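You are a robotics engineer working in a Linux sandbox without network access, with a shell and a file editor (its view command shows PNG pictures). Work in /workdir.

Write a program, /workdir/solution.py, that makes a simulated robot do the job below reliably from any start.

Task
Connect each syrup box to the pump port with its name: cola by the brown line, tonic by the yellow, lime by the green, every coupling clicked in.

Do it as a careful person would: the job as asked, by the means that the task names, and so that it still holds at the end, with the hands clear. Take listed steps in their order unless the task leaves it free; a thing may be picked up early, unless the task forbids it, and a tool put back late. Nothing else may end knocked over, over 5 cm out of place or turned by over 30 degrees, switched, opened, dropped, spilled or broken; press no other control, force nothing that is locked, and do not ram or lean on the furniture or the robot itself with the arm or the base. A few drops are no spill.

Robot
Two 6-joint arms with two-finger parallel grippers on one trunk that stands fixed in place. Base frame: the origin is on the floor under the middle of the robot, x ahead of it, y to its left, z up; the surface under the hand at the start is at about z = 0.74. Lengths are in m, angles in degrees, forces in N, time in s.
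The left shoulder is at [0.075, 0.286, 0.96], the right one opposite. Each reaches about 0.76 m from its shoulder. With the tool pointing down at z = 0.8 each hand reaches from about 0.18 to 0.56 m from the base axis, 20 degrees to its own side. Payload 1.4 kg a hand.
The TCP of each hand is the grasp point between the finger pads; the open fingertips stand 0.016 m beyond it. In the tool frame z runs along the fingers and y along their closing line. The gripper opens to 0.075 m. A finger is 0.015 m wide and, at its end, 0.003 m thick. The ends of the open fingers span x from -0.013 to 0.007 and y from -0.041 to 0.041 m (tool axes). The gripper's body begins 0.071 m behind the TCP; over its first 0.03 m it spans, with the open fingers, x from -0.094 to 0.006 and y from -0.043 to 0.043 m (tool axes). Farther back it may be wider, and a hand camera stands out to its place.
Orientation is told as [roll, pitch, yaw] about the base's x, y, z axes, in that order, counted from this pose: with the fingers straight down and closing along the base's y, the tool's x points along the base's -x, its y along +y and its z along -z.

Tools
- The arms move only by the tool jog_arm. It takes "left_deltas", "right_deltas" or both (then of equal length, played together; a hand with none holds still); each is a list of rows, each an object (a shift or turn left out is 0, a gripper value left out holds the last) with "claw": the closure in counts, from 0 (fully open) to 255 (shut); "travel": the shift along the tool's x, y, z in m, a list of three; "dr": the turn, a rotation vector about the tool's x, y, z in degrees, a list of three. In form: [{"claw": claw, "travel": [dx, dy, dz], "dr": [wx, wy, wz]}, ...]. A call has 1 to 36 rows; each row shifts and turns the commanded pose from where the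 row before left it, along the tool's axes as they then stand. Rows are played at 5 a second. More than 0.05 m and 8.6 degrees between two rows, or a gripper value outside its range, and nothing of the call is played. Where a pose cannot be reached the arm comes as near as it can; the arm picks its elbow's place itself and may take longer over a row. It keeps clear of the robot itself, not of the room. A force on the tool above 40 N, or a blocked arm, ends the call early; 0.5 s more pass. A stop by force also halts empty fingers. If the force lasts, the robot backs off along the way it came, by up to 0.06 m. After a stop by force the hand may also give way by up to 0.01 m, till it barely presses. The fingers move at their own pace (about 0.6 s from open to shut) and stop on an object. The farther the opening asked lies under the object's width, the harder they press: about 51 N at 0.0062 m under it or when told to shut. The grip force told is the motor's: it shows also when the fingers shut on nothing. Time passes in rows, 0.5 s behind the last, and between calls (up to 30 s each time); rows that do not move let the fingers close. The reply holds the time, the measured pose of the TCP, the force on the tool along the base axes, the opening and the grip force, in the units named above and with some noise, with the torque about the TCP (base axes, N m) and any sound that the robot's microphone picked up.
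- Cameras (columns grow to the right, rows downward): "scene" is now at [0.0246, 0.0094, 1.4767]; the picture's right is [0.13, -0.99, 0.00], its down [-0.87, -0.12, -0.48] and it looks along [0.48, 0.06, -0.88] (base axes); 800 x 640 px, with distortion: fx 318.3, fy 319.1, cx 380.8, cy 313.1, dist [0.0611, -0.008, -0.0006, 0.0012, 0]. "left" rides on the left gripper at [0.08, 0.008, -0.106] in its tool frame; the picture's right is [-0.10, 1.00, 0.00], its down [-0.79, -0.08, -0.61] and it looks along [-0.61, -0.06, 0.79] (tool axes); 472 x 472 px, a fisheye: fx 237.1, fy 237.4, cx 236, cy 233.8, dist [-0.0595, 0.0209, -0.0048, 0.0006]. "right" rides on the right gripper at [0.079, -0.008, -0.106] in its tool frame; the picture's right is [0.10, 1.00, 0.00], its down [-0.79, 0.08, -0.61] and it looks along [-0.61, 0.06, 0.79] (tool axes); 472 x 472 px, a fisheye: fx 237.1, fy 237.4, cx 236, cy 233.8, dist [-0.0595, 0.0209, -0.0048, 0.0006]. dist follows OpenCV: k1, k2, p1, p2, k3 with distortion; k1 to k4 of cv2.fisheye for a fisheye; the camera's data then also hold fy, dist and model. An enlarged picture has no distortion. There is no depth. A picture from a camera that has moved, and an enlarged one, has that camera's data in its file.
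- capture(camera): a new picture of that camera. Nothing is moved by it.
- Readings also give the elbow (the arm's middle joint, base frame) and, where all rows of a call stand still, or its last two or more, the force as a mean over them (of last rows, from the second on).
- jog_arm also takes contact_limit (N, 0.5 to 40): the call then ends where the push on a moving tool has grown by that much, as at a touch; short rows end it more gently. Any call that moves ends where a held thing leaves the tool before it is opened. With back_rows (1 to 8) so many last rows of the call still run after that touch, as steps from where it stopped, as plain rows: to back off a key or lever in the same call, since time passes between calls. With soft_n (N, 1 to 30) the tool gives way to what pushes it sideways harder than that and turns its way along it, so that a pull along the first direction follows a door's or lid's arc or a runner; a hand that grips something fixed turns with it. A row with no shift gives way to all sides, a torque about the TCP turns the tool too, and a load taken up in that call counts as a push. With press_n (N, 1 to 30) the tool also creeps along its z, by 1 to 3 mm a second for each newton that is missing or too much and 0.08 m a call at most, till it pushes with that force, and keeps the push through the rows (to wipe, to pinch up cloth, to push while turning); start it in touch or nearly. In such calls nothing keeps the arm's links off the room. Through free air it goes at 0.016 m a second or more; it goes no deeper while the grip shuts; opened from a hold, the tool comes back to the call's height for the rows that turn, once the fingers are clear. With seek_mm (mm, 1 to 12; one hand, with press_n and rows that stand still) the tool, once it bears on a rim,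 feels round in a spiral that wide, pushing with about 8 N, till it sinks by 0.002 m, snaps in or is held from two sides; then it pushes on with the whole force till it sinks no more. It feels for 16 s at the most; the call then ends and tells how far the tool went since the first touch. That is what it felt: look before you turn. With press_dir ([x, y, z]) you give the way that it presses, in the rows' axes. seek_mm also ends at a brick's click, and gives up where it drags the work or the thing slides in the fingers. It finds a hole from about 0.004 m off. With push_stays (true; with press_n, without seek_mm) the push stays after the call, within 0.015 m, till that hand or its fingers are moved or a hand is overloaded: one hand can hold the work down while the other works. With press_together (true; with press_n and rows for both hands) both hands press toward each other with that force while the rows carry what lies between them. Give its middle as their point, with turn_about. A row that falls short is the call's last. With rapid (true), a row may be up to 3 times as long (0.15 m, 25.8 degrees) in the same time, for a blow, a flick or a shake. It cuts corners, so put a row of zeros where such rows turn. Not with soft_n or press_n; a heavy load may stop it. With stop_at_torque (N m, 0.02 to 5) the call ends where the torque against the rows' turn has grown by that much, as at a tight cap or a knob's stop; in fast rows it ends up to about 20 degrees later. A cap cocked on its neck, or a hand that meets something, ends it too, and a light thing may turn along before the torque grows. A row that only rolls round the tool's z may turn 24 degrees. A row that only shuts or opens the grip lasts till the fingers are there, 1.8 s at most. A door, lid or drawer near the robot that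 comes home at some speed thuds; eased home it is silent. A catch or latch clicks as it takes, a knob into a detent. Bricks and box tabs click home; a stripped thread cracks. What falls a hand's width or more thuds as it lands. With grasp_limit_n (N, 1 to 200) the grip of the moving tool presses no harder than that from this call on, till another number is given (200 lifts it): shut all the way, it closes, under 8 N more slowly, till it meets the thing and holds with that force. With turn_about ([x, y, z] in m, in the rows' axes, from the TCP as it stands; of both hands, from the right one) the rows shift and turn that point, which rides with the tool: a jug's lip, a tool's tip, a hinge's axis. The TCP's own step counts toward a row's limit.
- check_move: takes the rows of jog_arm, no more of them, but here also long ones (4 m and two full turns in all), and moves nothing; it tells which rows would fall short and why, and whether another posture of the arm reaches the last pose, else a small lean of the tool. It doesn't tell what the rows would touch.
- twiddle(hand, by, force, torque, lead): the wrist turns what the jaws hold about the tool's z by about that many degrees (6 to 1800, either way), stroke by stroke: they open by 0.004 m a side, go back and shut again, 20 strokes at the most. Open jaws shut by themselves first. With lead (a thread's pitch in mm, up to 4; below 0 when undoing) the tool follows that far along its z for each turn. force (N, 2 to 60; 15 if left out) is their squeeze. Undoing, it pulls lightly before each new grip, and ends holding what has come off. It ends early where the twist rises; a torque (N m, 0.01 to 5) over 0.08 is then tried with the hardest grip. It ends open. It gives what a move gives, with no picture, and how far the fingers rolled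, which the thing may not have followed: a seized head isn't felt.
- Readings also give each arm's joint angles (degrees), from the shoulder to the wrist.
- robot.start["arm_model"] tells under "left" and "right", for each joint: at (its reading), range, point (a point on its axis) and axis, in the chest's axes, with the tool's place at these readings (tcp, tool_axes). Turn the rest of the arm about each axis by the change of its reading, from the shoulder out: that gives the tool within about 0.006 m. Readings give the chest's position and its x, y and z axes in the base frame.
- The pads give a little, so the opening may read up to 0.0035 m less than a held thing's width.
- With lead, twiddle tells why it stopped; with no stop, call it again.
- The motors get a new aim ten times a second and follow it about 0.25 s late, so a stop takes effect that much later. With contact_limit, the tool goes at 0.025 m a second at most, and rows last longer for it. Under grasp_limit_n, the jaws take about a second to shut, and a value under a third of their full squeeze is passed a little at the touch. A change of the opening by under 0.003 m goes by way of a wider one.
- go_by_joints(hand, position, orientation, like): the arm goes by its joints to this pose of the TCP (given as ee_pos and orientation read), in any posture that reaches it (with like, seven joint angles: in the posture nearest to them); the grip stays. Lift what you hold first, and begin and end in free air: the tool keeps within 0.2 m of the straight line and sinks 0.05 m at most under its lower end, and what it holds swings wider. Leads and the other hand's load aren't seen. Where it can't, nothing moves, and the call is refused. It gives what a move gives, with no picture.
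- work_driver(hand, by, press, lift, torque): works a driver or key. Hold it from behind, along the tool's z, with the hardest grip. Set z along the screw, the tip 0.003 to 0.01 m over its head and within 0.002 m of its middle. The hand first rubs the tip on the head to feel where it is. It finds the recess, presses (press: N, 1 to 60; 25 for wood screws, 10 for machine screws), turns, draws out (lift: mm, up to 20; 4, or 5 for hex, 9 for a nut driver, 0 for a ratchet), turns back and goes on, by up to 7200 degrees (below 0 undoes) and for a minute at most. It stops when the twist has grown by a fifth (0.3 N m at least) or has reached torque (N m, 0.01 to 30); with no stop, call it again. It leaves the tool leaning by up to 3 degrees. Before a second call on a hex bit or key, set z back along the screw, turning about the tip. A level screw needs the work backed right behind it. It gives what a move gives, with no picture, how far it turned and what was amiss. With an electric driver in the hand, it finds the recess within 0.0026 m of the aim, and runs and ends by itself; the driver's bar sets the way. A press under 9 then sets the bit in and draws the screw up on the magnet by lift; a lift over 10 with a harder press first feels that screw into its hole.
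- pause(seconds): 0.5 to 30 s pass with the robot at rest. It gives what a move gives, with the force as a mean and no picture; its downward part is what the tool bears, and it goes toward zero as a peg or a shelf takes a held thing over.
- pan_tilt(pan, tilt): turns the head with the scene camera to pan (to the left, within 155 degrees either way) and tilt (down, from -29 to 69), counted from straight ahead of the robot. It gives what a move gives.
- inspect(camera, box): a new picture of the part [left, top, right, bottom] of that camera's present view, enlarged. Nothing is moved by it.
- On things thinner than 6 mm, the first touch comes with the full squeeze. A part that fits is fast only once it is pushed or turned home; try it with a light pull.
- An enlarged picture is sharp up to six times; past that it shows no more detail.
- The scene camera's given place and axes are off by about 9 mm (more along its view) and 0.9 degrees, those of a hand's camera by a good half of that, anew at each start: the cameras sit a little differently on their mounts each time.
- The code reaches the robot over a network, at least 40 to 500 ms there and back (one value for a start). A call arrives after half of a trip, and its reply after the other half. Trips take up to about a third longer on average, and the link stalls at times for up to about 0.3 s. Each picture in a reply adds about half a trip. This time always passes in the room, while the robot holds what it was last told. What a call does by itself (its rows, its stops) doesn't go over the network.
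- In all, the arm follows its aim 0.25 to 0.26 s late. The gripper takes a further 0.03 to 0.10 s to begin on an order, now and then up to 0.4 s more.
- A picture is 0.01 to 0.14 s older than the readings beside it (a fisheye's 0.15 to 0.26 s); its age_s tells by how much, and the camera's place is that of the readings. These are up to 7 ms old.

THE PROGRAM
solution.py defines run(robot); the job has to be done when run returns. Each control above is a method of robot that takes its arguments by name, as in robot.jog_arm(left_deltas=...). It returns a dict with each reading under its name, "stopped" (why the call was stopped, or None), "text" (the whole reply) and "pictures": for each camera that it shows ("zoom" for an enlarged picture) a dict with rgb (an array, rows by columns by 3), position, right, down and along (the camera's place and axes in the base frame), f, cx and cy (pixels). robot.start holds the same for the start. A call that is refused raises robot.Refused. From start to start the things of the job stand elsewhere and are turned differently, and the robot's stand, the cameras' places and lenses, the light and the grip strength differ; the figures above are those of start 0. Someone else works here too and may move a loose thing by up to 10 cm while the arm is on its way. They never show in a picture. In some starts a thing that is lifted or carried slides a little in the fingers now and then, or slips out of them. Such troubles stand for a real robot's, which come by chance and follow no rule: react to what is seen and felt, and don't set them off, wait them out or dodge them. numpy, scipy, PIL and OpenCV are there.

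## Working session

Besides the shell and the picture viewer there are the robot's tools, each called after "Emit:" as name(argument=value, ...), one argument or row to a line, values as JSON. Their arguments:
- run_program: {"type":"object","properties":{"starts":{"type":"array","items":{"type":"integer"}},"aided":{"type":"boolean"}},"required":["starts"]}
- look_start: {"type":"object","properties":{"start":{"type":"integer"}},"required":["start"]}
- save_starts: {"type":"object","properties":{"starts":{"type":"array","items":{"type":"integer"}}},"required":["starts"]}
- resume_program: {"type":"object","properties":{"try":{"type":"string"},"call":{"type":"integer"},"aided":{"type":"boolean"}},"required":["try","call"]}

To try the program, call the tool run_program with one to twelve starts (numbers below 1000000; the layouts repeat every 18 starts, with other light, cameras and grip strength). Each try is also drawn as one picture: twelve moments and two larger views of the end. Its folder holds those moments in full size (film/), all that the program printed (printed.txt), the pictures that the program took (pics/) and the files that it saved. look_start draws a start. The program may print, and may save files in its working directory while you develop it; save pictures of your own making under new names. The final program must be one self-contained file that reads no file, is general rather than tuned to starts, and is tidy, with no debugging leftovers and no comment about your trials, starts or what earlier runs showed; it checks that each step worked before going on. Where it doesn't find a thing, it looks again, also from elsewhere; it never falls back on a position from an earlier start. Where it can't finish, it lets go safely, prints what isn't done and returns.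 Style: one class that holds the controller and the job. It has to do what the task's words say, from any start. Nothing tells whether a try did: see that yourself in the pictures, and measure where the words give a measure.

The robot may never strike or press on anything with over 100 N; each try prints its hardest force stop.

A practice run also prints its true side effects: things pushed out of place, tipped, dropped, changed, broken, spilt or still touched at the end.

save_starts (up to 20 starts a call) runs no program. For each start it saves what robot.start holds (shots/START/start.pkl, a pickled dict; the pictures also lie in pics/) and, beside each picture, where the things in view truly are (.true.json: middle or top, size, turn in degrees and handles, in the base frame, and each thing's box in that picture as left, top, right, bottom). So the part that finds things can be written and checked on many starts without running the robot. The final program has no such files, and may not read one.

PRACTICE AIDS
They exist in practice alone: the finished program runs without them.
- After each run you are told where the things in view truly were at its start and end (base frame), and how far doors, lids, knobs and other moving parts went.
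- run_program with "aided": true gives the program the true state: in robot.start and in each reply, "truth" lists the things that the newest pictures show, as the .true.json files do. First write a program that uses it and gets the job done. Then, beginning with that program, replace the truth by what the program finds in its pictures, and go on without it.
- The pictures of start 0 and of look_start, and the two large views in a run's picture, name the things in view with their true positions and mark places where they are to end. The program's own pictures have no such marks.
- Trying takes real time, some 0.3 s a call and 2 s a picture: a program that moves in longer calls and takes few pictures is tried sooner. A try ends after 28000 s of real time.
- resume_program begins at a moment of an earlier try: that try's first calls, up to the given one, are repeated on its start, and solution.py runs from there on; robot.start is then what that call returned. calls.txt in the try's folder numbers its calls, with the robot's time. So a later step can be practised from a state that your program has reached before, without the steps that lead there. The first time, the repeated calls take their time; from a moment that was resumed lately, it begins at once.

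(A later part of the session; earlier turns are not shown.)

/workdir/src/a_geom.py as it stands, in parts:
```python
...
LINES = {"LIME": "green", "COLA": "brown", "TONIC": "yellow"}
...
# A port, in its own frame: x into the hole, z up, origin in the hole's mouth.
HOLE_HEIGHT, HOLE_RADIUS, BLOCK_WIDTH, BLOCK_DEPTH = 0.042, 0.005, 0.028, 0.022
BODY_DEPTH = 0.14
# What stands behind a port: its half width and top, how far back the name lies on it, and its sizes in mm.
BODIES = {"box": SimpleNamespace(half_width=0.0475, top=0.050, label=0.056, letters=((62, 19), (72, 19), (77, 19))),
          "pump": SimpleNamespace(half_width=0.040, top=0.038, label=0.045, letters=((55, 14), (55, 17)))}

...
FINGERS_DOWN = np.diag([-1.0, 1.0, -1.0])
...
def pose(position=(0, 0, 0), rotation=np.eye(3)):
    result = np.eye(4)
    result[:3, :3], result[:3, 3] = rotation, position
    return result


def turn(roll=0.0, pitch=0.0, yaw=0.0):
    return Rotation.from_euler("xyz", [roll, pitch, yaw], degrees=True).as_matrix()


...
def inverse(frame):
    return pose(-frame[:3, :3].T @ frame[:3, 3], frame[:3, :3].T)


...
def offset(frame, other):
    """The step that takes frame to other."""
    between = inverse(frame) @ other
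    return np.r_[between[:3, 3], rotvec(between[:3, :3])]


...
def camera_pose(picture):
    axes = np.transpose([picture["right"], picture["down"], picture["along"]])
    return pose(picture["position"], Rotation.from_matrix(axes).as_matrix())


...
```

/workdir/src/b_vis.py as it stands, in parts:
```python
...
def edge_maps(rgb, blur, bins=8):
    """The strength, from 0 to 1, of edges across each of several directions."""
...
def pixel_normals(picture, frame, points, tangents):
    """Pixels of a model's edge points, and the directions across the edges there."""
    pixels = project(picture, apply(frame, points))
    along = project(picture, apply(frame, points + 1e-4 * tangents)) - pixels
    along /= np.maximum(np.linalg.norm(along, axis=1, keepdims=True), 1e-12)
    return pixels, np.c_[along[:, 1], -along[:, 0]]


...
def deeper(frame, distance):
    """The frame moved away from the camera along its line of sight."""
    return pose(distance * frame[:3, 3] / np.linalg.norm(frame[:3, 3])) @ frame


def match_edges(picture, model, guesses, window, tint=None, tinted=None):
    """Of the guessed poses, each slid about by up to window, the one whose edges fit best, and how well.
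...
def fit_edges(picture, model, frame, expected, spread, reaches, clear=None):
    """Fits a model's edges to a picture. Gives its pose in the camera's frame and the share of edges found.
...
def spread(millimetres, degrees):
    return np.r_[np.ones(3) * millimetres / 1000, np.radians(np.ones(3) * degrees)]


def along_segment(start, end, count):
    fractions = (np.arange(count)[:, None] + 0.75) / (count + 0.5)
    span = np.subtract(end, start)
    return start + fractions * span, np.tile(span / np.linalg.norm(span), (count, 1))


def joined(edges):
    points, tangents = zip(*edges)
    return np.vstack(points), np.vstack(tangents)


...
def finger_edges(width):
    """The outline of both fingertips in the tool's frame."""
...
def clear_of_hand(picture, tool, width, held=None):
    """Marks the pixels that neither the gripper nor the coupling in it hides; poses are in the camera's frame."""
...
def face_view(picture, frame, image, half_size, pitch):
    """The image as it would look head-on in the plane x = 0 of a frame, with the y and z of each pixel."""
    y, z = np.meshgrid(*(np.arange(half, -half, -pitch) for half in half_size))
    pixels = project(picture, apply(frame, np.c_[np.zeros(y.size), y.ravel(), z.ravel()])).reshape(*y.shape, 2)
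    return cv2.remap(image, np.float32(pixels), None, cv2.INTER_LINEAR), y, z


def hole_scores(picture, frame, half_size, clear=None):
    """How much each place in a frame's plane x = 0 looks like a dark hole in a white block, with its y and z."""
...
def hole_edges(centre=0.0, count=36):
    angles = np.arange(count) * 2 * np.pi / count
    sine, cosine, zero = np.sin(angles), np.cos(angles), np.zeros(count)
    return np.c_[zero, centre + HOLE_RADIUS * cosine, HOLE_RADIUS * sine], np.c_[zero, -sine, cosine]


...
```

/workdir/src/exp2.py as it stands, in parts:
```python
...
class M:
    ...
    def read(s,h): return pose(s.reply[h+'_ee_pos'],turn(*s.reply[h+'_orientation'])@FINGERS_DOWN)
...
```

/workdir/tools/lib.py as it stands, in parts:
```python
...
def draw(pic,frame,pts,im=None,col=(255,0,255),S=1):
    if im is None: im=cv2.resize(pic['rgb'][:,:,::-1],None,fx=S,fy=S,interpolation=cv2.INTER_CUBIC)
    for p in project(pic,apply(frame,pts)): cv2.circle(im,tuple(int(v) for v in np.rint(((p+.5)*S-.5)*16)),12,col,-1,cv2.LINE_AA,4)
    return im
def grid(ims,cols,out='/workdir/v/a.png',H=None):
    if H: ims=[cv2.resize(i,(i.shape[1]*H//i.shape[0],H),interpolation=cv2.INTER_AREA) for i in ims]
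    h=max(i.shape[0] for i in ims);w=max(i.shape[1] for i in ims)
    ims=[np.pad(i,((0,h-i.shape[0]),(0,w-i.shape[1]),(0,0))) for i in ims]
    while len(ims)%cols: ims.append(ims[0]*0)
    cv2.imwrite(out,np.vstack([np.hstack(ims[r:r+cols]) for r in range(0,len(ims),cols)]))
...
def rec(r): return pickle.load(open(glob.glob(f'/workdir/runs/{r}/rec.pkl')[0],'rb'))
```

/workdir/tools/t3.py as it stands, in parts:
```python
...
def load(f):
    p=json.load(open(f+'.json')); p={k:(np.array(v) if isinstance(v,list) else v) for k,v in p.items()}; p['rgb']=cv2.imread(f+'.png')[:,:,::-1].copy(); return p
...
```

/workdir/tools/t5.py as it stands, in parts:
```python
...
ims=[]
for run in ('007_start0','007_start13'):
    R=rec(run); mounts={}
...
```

View /workdir/v/a.png

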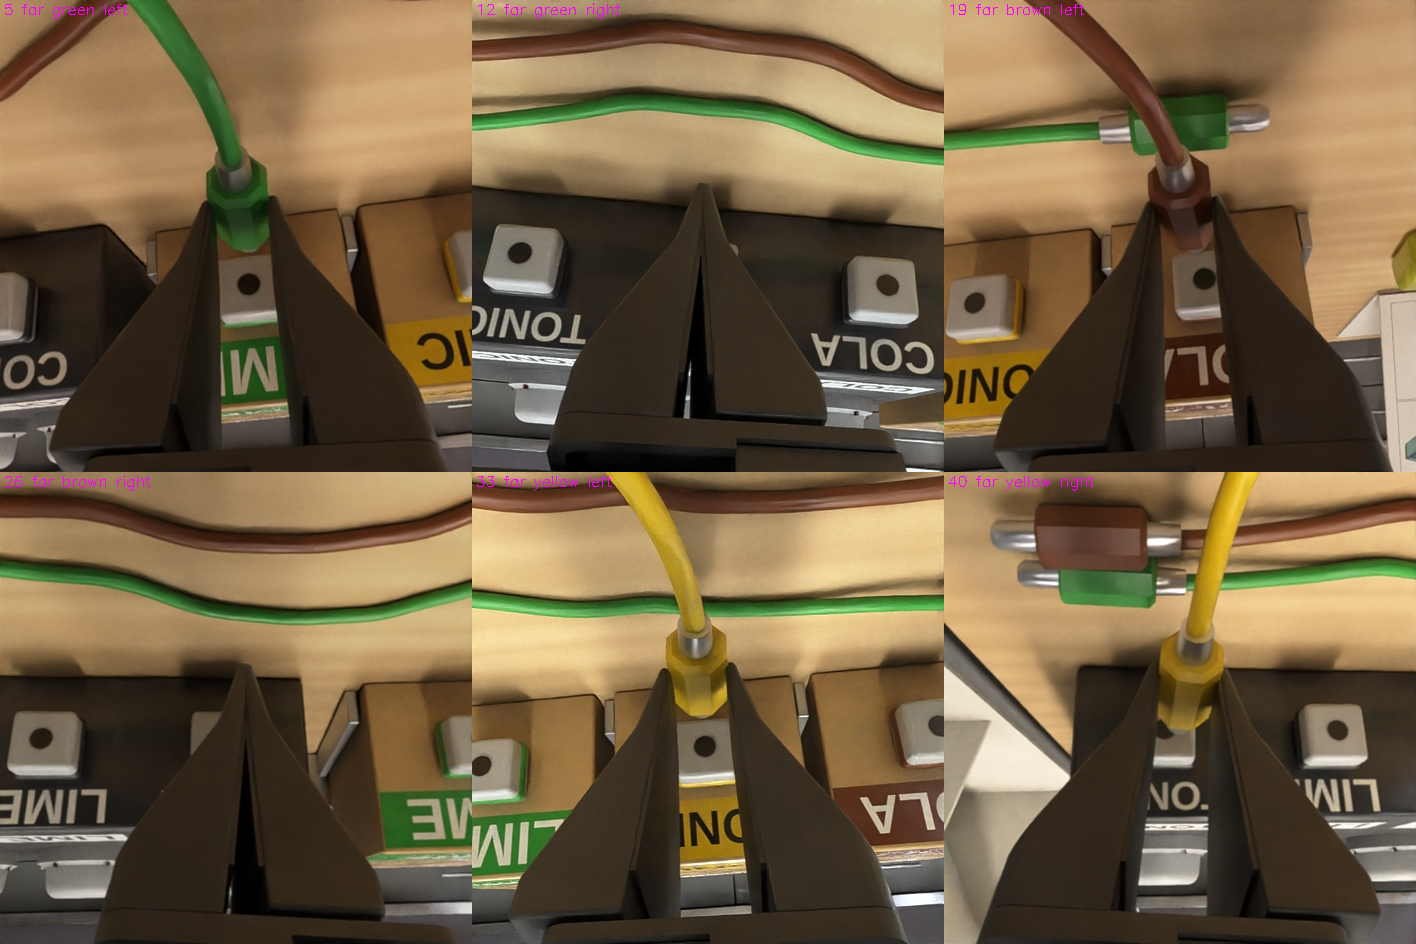

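View /workdir/v/b.png

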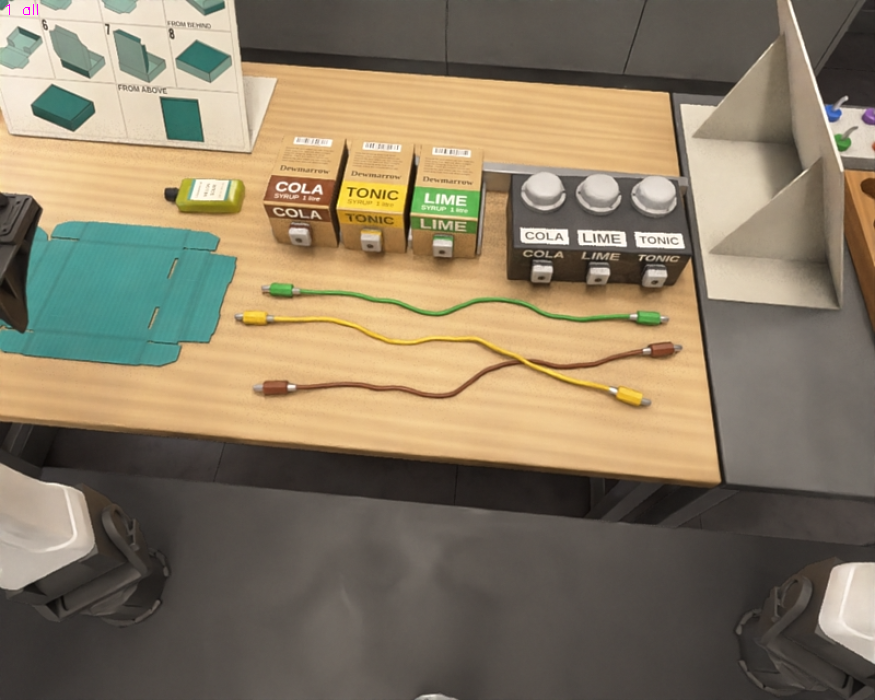

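```bash
cd /workdir; cat > tools/t7.py <<'EOF'
exec(open('tools/lib.py').read())
import json
for s in range(18):
    T={}
    for f in glob.glob(f'shots/{s}/**/*.true.json',recursive=True):
        d=json.load(open(f)); d=d if isinstance(d,list) else d.get('things',d)
        for t in d: T[t['name']]=t
    print(s,[(k[:4],np.round(T[k]['centre'][:2],3).tolist(),round(T[k].get('yaw',0),1)) for k in sorted(T) if 'syrup' in k])
print(T['syrup pump unit'],T.get('tonic syrup box'))
EOF
python3 tools/t7.py
```

```text
0 [('cola', [0.571, 0.26], -90.0), ('lime', [0.571, 0.05], -90.0), ('syru', [0.556, -0.141], -89.0), ('toni', [0.571, 0.155], -90.0)]
1 [('cola', [0.621, 0.36], -90.0), ('lime', [0.621, 0.15], -90.0), ('syru', [0.607, -0.07], -96.0), ('toni', [0.621, 0.255], -90.0)]
2 [('cola', [0.571, 0.21], -90.0), ('lime', [0.571, 0.0], -90.0), ('syru', [0.556, -0.21], -88.0), ('toni', [0.571, 0.105], -90.0)]
3 [('lime', [0.621, 0.05], -90.0), ('syru', [0.594, -0.17], -87.0), ('toni', [0.621, 0.155], -90.0)]
4 [('lime', [0.621, 0.05], -90.0), ('syru', [0.616, -0.171], -89.0), ('toni', [0.621, 0.155], -90.0)]
5 [('cola', [0.566, 0.311], -90.0), ('lime', [0.571, 0.1], -90.0), ('syru', [0.537, -0.109], -90.0), ('toni', [0.571, 0.205], -90.0)]
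6 [('cola', [0.571, 0.31], -90.0), ('lime', [0.571, 0.1], -90.0), ('syru', [0.562, -0.125], -90.0), ('toni', [0.571, 0.205], -90.0)]
7 [('cola', [0.571, 0.31], -90.0), ('lime', [0.571, 0.1], -90.0), ('syru', [0.547, -0.094], -92.0), ('toni', [0.571, 0.205], -90.0)]
8 []
9 []
10 []
11 [('lime', [0.621, 0.05], -90.0), ('toni', [0.621, 0.155], -90.0)]
12 [('cola', [0.571, 0.31], -90.0), ('lime', [0.571, 0.1], -90.0), ('syru', [0.554, -0.119], -96.0), ('toni', [0.571, 0.205], -90.0)]
13 [('lime', [0.621, 0.05], -90.0), ('syru', [0.6, -0.161], -95.0), ('toni', [0.621, 0.155], -90.0)]
14 [('lime', [0.621, 0.05], -90.0), ('syru', [0.593, -0.162], -89.0), ('toni', [0.621, 0.155], -90.0)]
15 [('cola', [0.571, 0.36], -90.0), ('lime', [0.571, 0.15], -90.0), ('syru', [0.556, -0.051], -90.0), ('toni', [0.571, 0.255], -90.0)]
16 [('lime', [0.621, 0.2], -90.0), ('syru', [0.596, 0.004], -94.0)]
17 [('lime', [0.571, 0.1], -90.0), ('syru', [0.554, -0.121], -89.0), ('toni', [0.571, 0.205], -90.0)]
{'name': 'syrup pump unit', 'centre': [0.554, -0.121, 0.794], 'size': [0.25, 0.162, 0.108], 'yaw': -89.0, 'tilt': 0, 'foot_top_z': [0.74, 0.848], 'box': [106, 247, 231, 323]} {'name': 'tonic syrup box', 'centre': [0.571, 0.205, 0.786], 'size': [0.095, 0.162, 0.092], 'yaw': -90.0, 'tilt': 0, 'foot_top_z': [0.74, 0.832], 'box': [293, 250, 308, 312]}
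```

```bash
cd /workdir; cat >> src/b_vis.py <<'EOF'


def station_edges(kind, places):
    """The edges of a row of ports, whose holes lie at the given places along y, and of what stands behind them."""
    body, edges = BODIES[kind], []
    for y in places:
        left, right, block = y + body.half_width, y - body.half_width, BLOCK_WIDTH / 2
        edges += [hole_edges(y, 16), along_segment((0.001, y - 0.01, -block), (0.001, y + 0.01, -block), 6)]
        edges += [along_segment((x, left - inset, z), (x, right + inset, z), 24) for x, z, inset in body.level_edges]
        if kind == "box":
            edges += [along_segment((BLOCK_DEPTH, side, -0.025), (BLOCK_DEPTH, side, 0.04), 12) for side in (left, right)]
    return joined(edges)


def find_station(picture, kind, places, expected, clear):
    """The pose, in the camera's frame, of the port at place 0 in a row of ports, and how sure that is."""
    scores, y, z = hole_scores(picture, expected, (np.abs(places).max() + 0.05, 0.045), clear)
    misses = np.abs(y[..., None] - places)
    index = (scores * (misses.min(axis=2) < 0.035) / (1 + np.abs(y))).argmax()
    anchor = pose([0, places[misses.argmin(axis=2).flat[index]], 0])
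    hole, edges = expected @ pose([0, y.flat[index], z.flat[index]]), station_edges(kind, places)
    maps, best = np.array(edge_maps(picture["rgb"], 1.8)), (expected, -1.0)
    for yaw, roll, depth in itertools.product(np.arange(-12, 13, 2), np.arange(-5, 6), np.arange(-0.03, 0.031, 0.004)):
        guess = deeper(hole, depth) @ pose(rotation=turn(roll, 0, yaw)) @ inverse(anchor)
        pixels, normals = pixel_normals(picture, guess, *edges)
        columns, rows = np.clip(np.rint(pixels).astype(int), 0, np.subtract(clear.shape[::-1], 1)).T
        bins = np.rint(np.arctan2(normals[:, 1], normals[:, 0]) * len(maps) / np.pi).astype(int) % len(maps)
        score = np.mean(np.where(clear[rows, columns], maps[bins, rows, columns], 0.15))
        if score > best[1]:
            best = (guess, score)
    prior = pose(best[0][:3, 3], expected[:3, :3])
    frame, found = fit_edges(picture, lambda eye: edges, best[0], prior, spread(15, [4, 2, 8]), (4, 4, 3, 2, 2), clear)
    return frame, scores.flat[index], found, best[1]
EOF
python3 - <<'EOF'
s=open('/workdir/src/a_geom.py').read()
s=s.replace('''BODIES = {"box": SimpleNamespace(half_width=0.0475, top=0.050, label=0.056, letters=((62, 19), (72, 19), (77, 19))),
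          "pump": SimpleNamespace(half_width=0.040, top=0.038, label=0.045, letters=((55, 14), (55, 17)))}''','''BODIES = {"box": SimpleNamespace(half_width=0.0475, top=0.050, label=0.056, letters=((62, 19), (72, 19), (77, 19)),
                                 level_edges=((0.022, -0.041, 0), (0.022, 0.020, 0), (0.022, 0.047, 0))),
          "pump": SimpleNamespace(half_width=0.040, top=0.038, label=0.045, letters=((55, 14), (55, 17)),
                                  level_edges=((0.022, -0.041, 0), (0.0315, 0.038, 0.008)))}''')
open('/workdir/src/a_geom.py','w').write(s)
EOF
cat > tools/t8.py <<'EOF'
exec(open('tools/lib.py').read())
ims=[]; rng=np.random.default_rng(0)
for run in ('007_start0','007_start13'):
    R=rec(run); mounts={}
    for i,r in enumerate(R):
        if 'hand' not in r: continue
        kind,col=r['tag'].split(); pic=r['pic']; cam=camera_pose(pic); exp=inverse(cam)@r['tool']
        if kind=='open' and r['hand'] not in mounts:
            m=lambda eye:finger_edges(r['width'])
            f,s=match_edges(pic,m,[deeper(exp,d) for d in np.arange(-.012,.0121,.002)],.008)
            f,fd=fit_edges(pic,m,f,f,spread(5,.3),(4,3,2,2)); mounts[r['hand']]=inverse(exp)@f
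        if kind=='far':
            tool=exp@mounts[r['hand']]
            held=tool@pose([0.002,0,.011],FINGERS_DOWN@turn(pitch=30))
            clear=clear_of_hand(pic,tool,.018,held)
            clear[[0,-1]]=0; clear[:,[0,-1]]=0
            name={v:k for k,v in LINES.items()}[col]
            if r['hand']=='left':
                b=r['truth'][name.lower()+' syrup box']; P=pose([*b['centre'][:2],.782],turn(0,0,b['yaw']+90))@pose([-.081,0,0]); k='box'
                pl=np.array([.105,0,-.105]); pl-=pl[['COLA','TONIC','LIME'].index(name)]
            else:
                b=r['truth']['syrup pump unit']; pl=np.array([.08,0,-.08]); y=pl[['COLA','LIME','TONIC'].index(name)]; pl-=y; k='pump'
                P=pose([*b['centre'][:2],.782],turn(0,0,b['yaw']+90))@pose([-.081,y,0])
            for t in range(3):
                E=P@pose(rng.uniform(-.012,.012,3)*(t>0),turn(0,0,rng.uniform(-3,3)*(t>0)))
                t0=time.time(); f,s,fd,sc=find_station(pic,k,pl,inverse(cam)@E,clear)
                print(run,i,k,name,'%.2f %.2f %.2f'%(s,fd,sc),(offset(inverse(cam)@P,f)*[1e3,1e3,1e3,57,57,57]).round(1),'%.2fs'%(time.time()-t0))
            im=draw(pic,f,station_edges(k,pl)[0]); im[clear==0]//=2; ims.append(im)
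grid(ims,4)
EOF
python3 tools/t8.py
```

```text
007_start0 5 box LIME 0.79 0.86 0.29 [ 0.1  0.5  4.4 -2.4  0.3  1.9] 1.29s
007_start0 5 box LIME 0.79 0.85 0.29 [ 0.1  0.5  4.4 -2.4  0.3  2. ] 1.73s
007_start0 5 box LIME 0.79 0.87 0.29 [ 0.1  0.5  4.4 -2.4  0.4  1.9] 2.19s
007_start0 12 pump LIME 0.84 0.80 0.49 [ 2.6  1.3  0.4  1.4 -0.5  1. ] 1.83s
007_start0 12 pump LIME 0.84 0.68 0.48 [ 6.2 -4.5 -0.2  4.3  1.2  7.5] 1.29s
007_start0 12 pump LIME 0.82 0.72 0.48 [ 3.3 -2.2  0.6  3.7  0.4  6.1] 1.75s
007_start0 19 box COLA 0.81 0.81 0.30 [ 3.   4.3  1.4 -1.6  1.1  1.7] 2.12s
007_start0 19 box COLA 0.81 0.84 0.30 [ 0.4  4.5  2.1 -1.2  0.6  2.7] 2.00s
007_start0 19 box COLA 0.76 0.85 0.30 [ 0.6  4.6  2.  -1.2  0.5  2.5] 2.11s
007_start0 26 pump COLA 0.77 0.95 0.44 [ 3.   4.8 -0.6  2.  -0.7  1.5] 2.67s
007_start0 26 pump COLA 0.77 0.93 0.43 [14.1  2.1 -8.7  1.5  0.   0.8] 2.14s
007_start0 26 pump COLA 0.79 0.93 0.43 [14.1  2.1 -8.7  1.5  0.   0.9] 1.89s
007_start0 33 box TONIC 0.79 0.76 0.36 [ 2.5  2.7  3.1 -1.7  1.1  2.5] 2.12s
007_start0 33 box TONIC 0.79 0.76 0.35 [ 2.5  2.8  3.1 -1.7  1.1  2.5] 2.28s
007_start0 33 box TONIC 0.79 0.76 0.36 [ 2.5  2.7  3.1 -1.7  1.1  2.5] 1.91s
007_start0 40 pump TONIC 0.77 0.95 0.45 [ 29.8   9.7 -16.1   0.7   0.9   1.1] 1.78s
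007_start0 40 pump TONIC 0.74 0.90 0.43 [17.9  4.2 -7.6  0.5 -0.2  0.8] 1.78s
007_start0 40 pump TONIC 0.74 0.87 0.43 [ 25.6   8.7 -12.8  -0.6   0.7  -0.6] 1.84s
007_start13 5 box LIME 0.37 0.38 0.18 [28.  -8.2 34.9 -2.5 -0.4 -7.1] 2.12s
007_start13 5 box LIME 0.36 0.62 0.19 [44.1 -9.8 44.8 -1.1 -0.2 -2.6] 2.08s
007_start13 5 box LIME 0.38 0.36 0.17 [29.9 -7.9 36.9 -3.  -0.1  1.1] 1.89s
007_start13 12 pump LIME 0.83 0.85 0.49 [ 3.3 -5.2 -5.6 -4.1  1.7  0.2] 1.65s
007_start13 12 pump LIME 0.82 0.85 0.51 [ 3.3 -5.2 -5.6 -4.1  1.7  0.3] 1.52s
007_start13 12 pump LIME 0.80 0.85 0.51 [ 3.3 -5.2 -5.6 -4.1  1.7  0.2] 1.81s
007_start13 19 box COLA 0.82 0.73 0.29 [ 1.9  0.6 -7.9 -1.   1.5  1.7] 2.56s
007_start13 19 box COLA 0.82 0.78 0.29 [ 3.   1.2 -7.7 -1.   1.3  0.6] 2.04s
007_start13 19 box COLA 0.82 0.72 0.29 [ 1.6  0.6 -7.9 -1.   1.4  1.8] 1.87s
007_start13 26 pump COLA 0.82 0.75 0.36 [-1.4 -5.6 -0.5 -2.5  0.8  4.5] 1.76s
007_start13 26 pump COLA 0.82 0.78 0.36 [  6.1 -12.   -1.7  -0.2   3.4   9.5] 1.84s
007_start13 26 pump COLA 0.82 0.76 0.36 [-1.  -5.6 -0.6 -2.6  0.8  4.2] 1.66s
007_start13 33 box TONIC 0.78 0.81 0.41 [ 1.6  0.  -6.5 -0.5  2.9  0.8] 1.90s
007_start13 33 box TONIC 0.78 0.85 0.40 [ 2.1  0.  -6.8 -0.5  1.   0.7] 1.87s
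007_start13 33 box TONIC 0.78 0.79 0.39 [ 1.6  0.1 -6.5 -0.5  2.9  0.6] 1.26s
007_start13 40 pump TONIC 0.81 0.91 0.42 [ 0.8 -4.9 -8.5 -3.8  1.6  0.1] 1.05s
007_start13 40 pump TONIC 0.81 0.92 0.41 [ 0.8 -4.9 -8.5 -3.8  1.6  0.1] 1.05s
007_start13 40 pump TONIC 0.81 0.92 0.42 [ 0.8 -4.9 -8.5 -3.8  1.6  0.1] 1.50s
```

View /workdir/v/a.png

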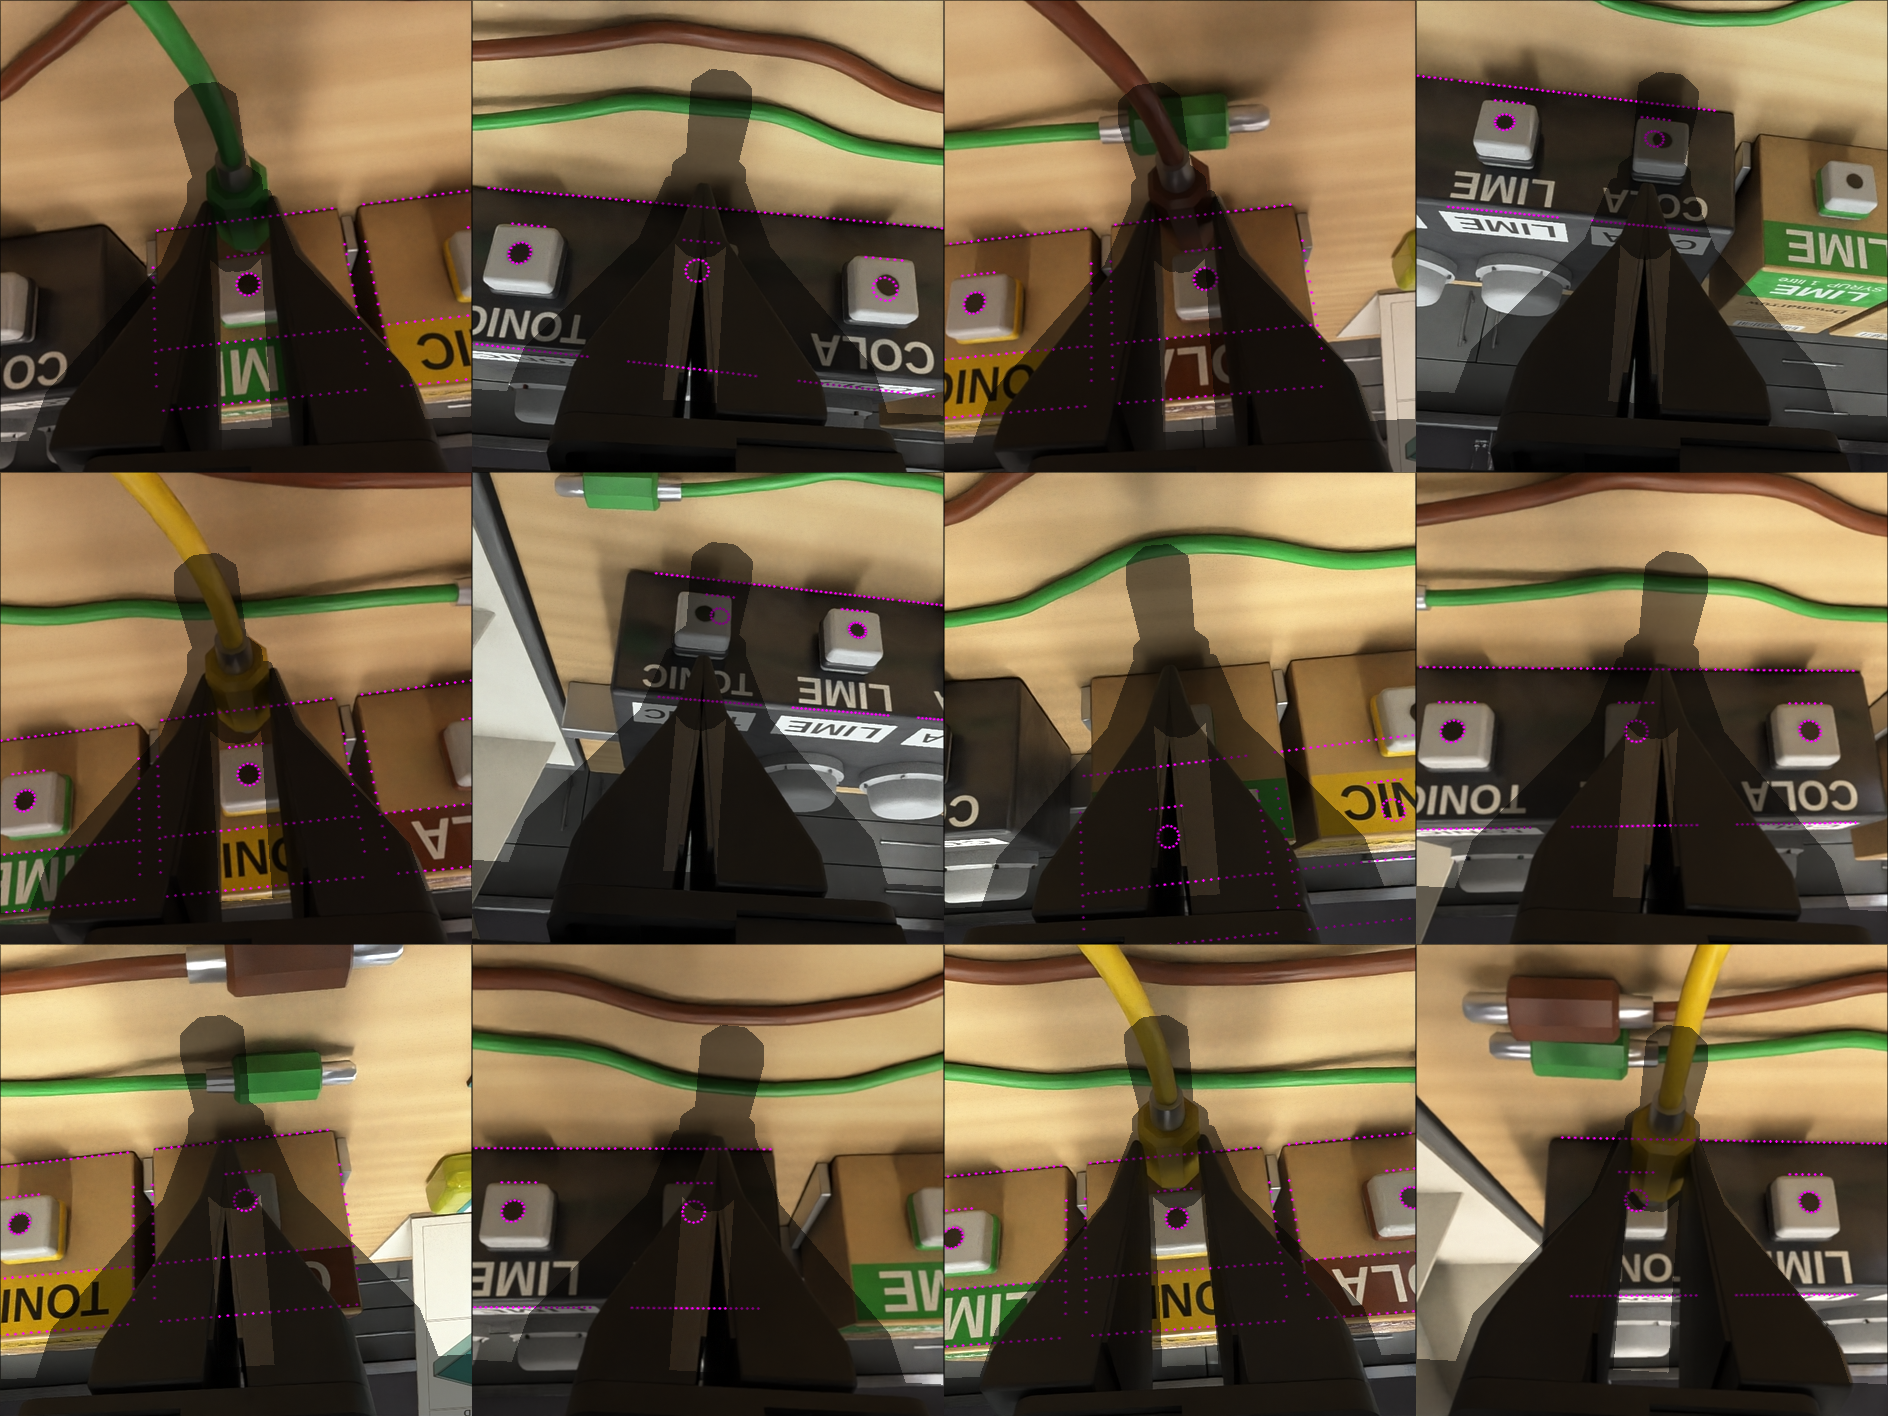

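```bash
cd /workdir; cat > tools/t9.py <<'EOF'
exec(open('tools/lib.py').read())
ims=[]
for run,i,name in (('007_start0',12,'LIME'),('007_start13',12,'LIME'),('007_start13',40,'TONIC'),('007_start0',26,'COLA')):
    r=rec(run)[i]; pic=r['pic']; cam=camera_pose(pic); tool=inverse(cam)@r['tool']
    clear=clear_of_hand(pic,tool,r['width']); clear[[0,-1]]=0; clear[:,[0,-1]]=0
    b=r['truth']['syrup pump unit']; pl=np.array([.08,0,-.08]); y=pl[['COLA','LIME','TONIC'].index(name)]; pl-=y; k='pump'
    P=pose([*b['centre'][:2],.782],turn(0,0,b['yaw']+90))@pose([-.081,y,0])
    f,s,fd,sc=find_station(pic,k,pl,inverse(cam)@P,clear); print((offset(inverse(cam)@P,f)*[1e3,1e3,1e3,57,57,57]).round(1))
    for x in (0,.022):
        v,yy,zz=face_view(pic,f@pose([x,-y,0]),pic['rgb'][:,:,::-1].copy(),(.135,.05),.0003)
        for z in range(-40,50,10): 
            for c in range(0,900,100): cv2.line(v,(c,int((50-z)/.3)),(c+6,int((50-z)/.3)),(255,0,255))
        for yv in range(-130,131,10): cv2.line(v,(int((135-yv)/.3),160),(int((135-yv)/.3),173),(0,255,255) if yv%40==0 else (255,0,255))
        ims.append(v)
grid(ims,2)
EOF
python3 tools/t9.py
```

```text
[ 2.5  1.3  0.4  1.4 -0.6  1. ]
[ 3.4 -5.2 -5.6 -4.2  1.8  0.2]
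[ 0.9 -5.2 -8.4 -3.8  1.7  0.2]
[ 2.7  5.1 -0.4  2.1 -0.9  1.4]
```

View /workdir/v/a.png

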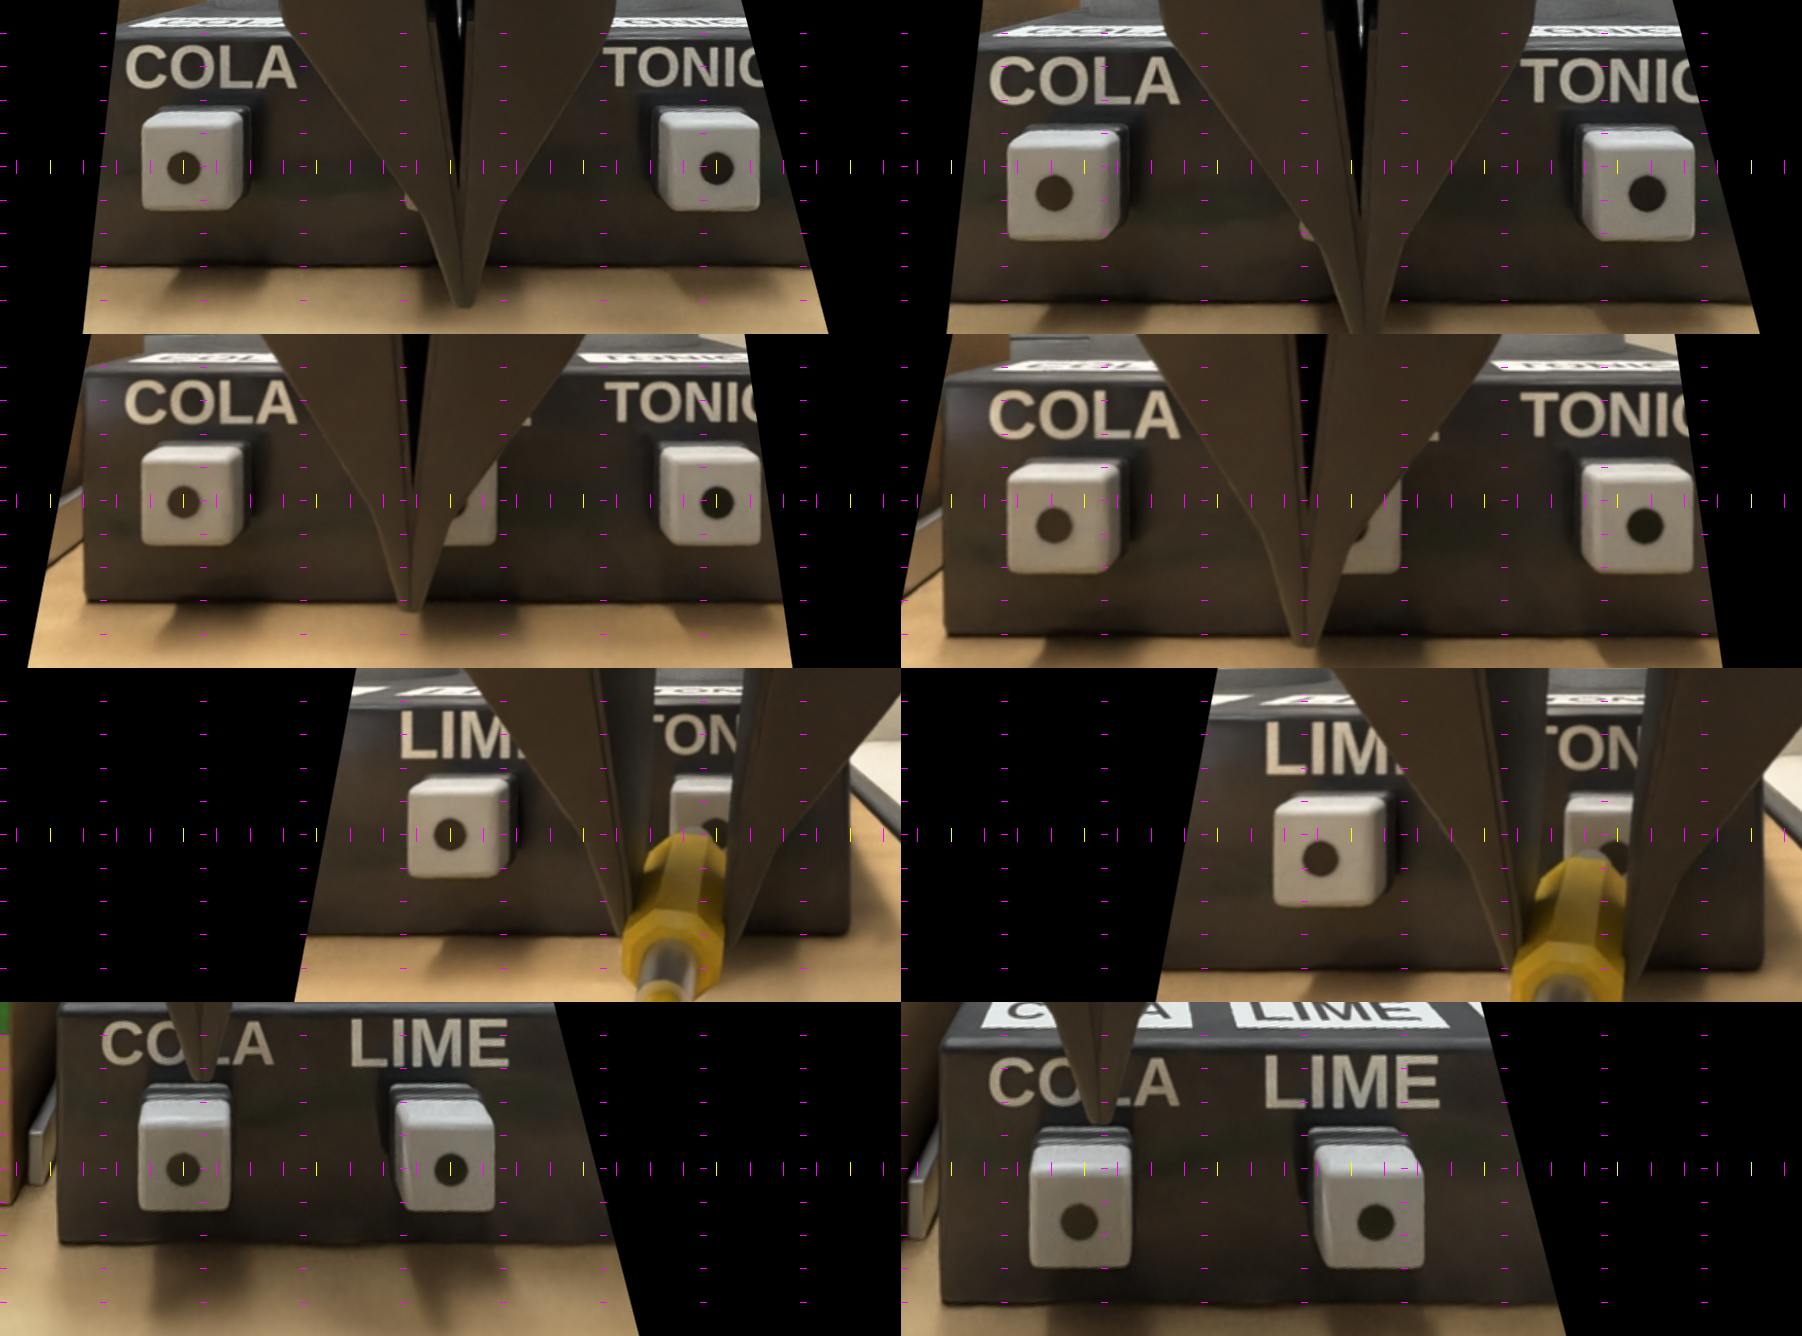

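```bash
cd /workdir; python3 - <<'EOF'
s=open('/workdir/src/a_geom.py').read()
s=s.replace("level_edges=((0.022, -0.041, 0), (0.022, 0.020, 0), (0.022, 0.047, 0))","level_edges=((-0.041, 0.0475), (0.020, 0.0475), (0.047, 0.0475))")
s=s.replace("level_edges=((0.022, -0.041, 0), (0.0315, 0.038, 0.008))","level_edges=((-0.041, 0.040), (0.019, 0.026), (0.033, 0.026))")
s=s.replace("= 0.042, 0.005, 0.028, 0.022","= 0.042, 0.005, 0.026, 0.022")
open('/workdir/src/a_geom.py','w').write(s)
s=open('/workdir/src/b_vis.py').read()
s=s[:s.index('def station_edges')]+'''def station_edges(kind, places):
    """The edges of a row of ports, whose holes lie at the given places along y, and of the wall behind them."""
    body, block, edges = BODIES[kind], BLOCK_WIDTH / 2, []
    for y in places:
        edges += [hole_edges(y, 16), along_segment((0.001, y - 0.01, -block), (0.001, y + 0.01, -block), 8)]
        edges += [along_segment((0.001, side, -0.01), (0.001, side, 0.01), 8) for side in (y - block, y + block)]
        edges += [along_segment((BLOCK_DEPTH, y - half, z), (BLOCK_DEPTH, y + half, z), 24) for z, half in body.level_edges]
    sides = np.r_[places - body.half_width, places + body.half_width] if kind == "box" else (places.min() - 0.042, places.max() + 0.042)
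    edges += [along_segment((BLOCK_DEPTH, side, -0.035), (BLOCK_DEPTH, side, 0.03), 12) for side in sides]
    return joined(edges)


def find_station(picture, kind, places, expected, clear):
    """The pose, in the camera's frame, of the port at place 0 in a row of ports, and how sure that is."""
    scores, y, z = hole_scores(picture, expected, (np.abs(places).max() + 0.05, 0.045), clear)
    misses = np.abs(y[..., None] - places)
    index = (scores * (misses.min(axis=2) < 0.035) / (1 + np.abs(y))).argmax()
    anchor = pose([0, places[misses.argmin(axis=2).flat[index]], 0])
    hole, edges = expected @ pose([0, y.flat[index], z.flat[index]]), station_edges(kind, places)
    maps, fits = np.array(edge_maps(picture["rgb"], 1.8)), []

    def score(guess):
        pixels, normals = pixel_normals(picture, guess, *edges)
        columns, rows = np.clip(np.rint(pixels).astype(int), 0, np.subtract(clear.shape[::-1], 1)).T
        bins = np.rint(np.arctan2(normals[:, 1], normals[:, 0]) * len(maps) / np.pi).astype(int) % len(maps)
        return np.mean(np.where(clear[rows, columns], maps[bins, rows, columns], 0.15))

    for yaw in range(-9, 10, 3):
        guess = max((deeper(hole, depth) @ pose(rotation=turn(roll, 0, yaw)) @ inverse(anchor)
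                     for roll in np.arange(-6, 6.1, 1) for depth in np.arange(-0.03, 0.031, 0.004)), key=score)
        prior = pose(guess[:3, 3], expected[:3, :3])
        frame, found = fit_edges(picture, lambda eye: edges, guess, prior, spread(15, [4, 2, 8]), (4, 4, 3, 2, 2), clear)
        fits.append((frame, scores.flat[index], found, score(frame)))
    return max(fits, key=lambda fit: fit[3])
'''
open('/workdir/src/b_vis.py','w').write(s)
s=open('/workdir/tools/t8.py').read()
s=s.replace("clear=clear_of_hand(pic,tool,.018,held)","clear=clear_of_hand(pic,tool,.018,held) if r['width']>.01 else clear_of_hand(pic,tool,0.002)")
s=s.replace("for t in range(3):","out=[]\n            for t in range(5):")
s=s.replace("""print(run,i,k,name,'%.2f %.2f %.2f'%(s,fd,sc),(offset(inverse(cam)@P,f)*[1e3,1e3,1e3,57,57,57]).round(1),'%.2fs'%(time.time()-t0))""","""out.append(np.r_[s,fd,sc,offset(inverse(cam)@P,f)*[1e3,1e3,1e3,57,57,57]])
            out=np.array(out); print(run,i,k,name,out[:,:3].min(0).round(2),out[:,3:].mean(0).round(1),'pitch',out[:,7].round(1),'yaw',out[:,8].round(1),'%.2fs'%(time.time()-t0))""")
open('/workdir/tools/t8.py','w').write(s)
EOF
python3 tools/t8.py
```

```text
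007_start0 5 box LIME [0.79 0.83 0.29] [ 3.7  0.6  3.3 -2.  -0.5  2.8] pitch [-0.6 -0.6  0.9 -1.1 -1. ] yaw [3.5 3.4 2.5 2.4 2.4] 1.89s
007_start0 12 pump LIME [0.81 0.78 0.51] [ 2.2  1.2 -0.   1.4 -1.2  1.1] pitch [-1.2 -1.2 -1.2 -1.2 -1.2] yaw [1.  1.1 1.1 1.1 1.1] 1.57s
007_start0 19 box COLA [0.74 0.76 0.32] [ 2.9  4.4  1.4 -1.5  1.   1.7] pitch [1.  0.9 1.1 1.  1. ] yaw [1.6 3.  1.3 1.3 1.3] 2.32s
007_start0 26 pump COLA [0.72 0.68 0.45] [-0.1  5.3  1.3  2.5 -1.4  1.9] pitch [-1.6 -1.6 -1.6 -1.1 -1.2] yaw [ 3.4  3.5  3.1  0.4 -0.7] 2.51s
007_start0 33 box TONIC [0.77 0.8  0.38] [ 2.5  2.6  2.8 -1.6  0.3  2.7] pitch [ 0.7 -1.4  0.7  0.7  0.7] yaw [2.7 2.6 2.8 2.7 2.7] 1.98s
007_start0 40 pump TONIC [0.71 0.67 0.45] [ 2.3 -2.8  2.8  0.2 -1.9  0.2] pitch [-1.9 -1.9 -1.9 -1.9 -1.9] yaw [0.2 0.2 0.1 0.2 0.2] 1.71s
007_start13 5 box LIME [0.33 0.23 0.15] [ -2.8   3.4 -22.4   0.9   0.   -3.1] pitch [ 0.2  0.8 -0.5 -1.8  1.5] yaw [  2.2   1.1 -11.1  -9.3   1.6] 1.50s
007_start13 12 pump LIME [0.81 0.73 0.54] [ 2.4 -5.8 -6.  -3.9  0.7  0.8] pitch [0.7 0.7 0.7 0.7 0.6] yaw [0.8 0.8 0.8 0.8 0.8] 1.60s
007_start13 19 box COLA [0.82 0.83 0.36] [ 3.9  1.8 -8.2 -1.3  1.2 -0.2] pitch [1.2 1.2 1.2 1.2 1.2] yaw [-0.2 -0.2 -0.2 -0.2 -0.2] 1.73s
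007_start13 26 pump COLA [0.79 0.72 0.35] [ 8.4 -7.1 -4.9 -4.5  0.5 -0.3] pitch [0.4 0.5 0.5 0.5 0.5] yaw [-0.2 -0.1 -0.2 -0.6 -0.3] 1.73s
007_start13 33 box TONIC [0.78 0.72 0.41] [ 3.8 -0.1 -7.3 -0.6  1.3  0.6] pitch [1.1 1.4 1.4 1.4 1.4] yaw [0.8 0.5 0.5 0.6 0.5] 1.63s
007_start13 40 pump TONIC [0.78 0.67 0.35] [-0.6 -4.7 -8.  -4.4  1.3 -1.1] pitch [1.6 1.3 1.3 1.7 0.6] yaw [-1.1 -3.3 -3.2 -1.1  3.1] 1.63s
```

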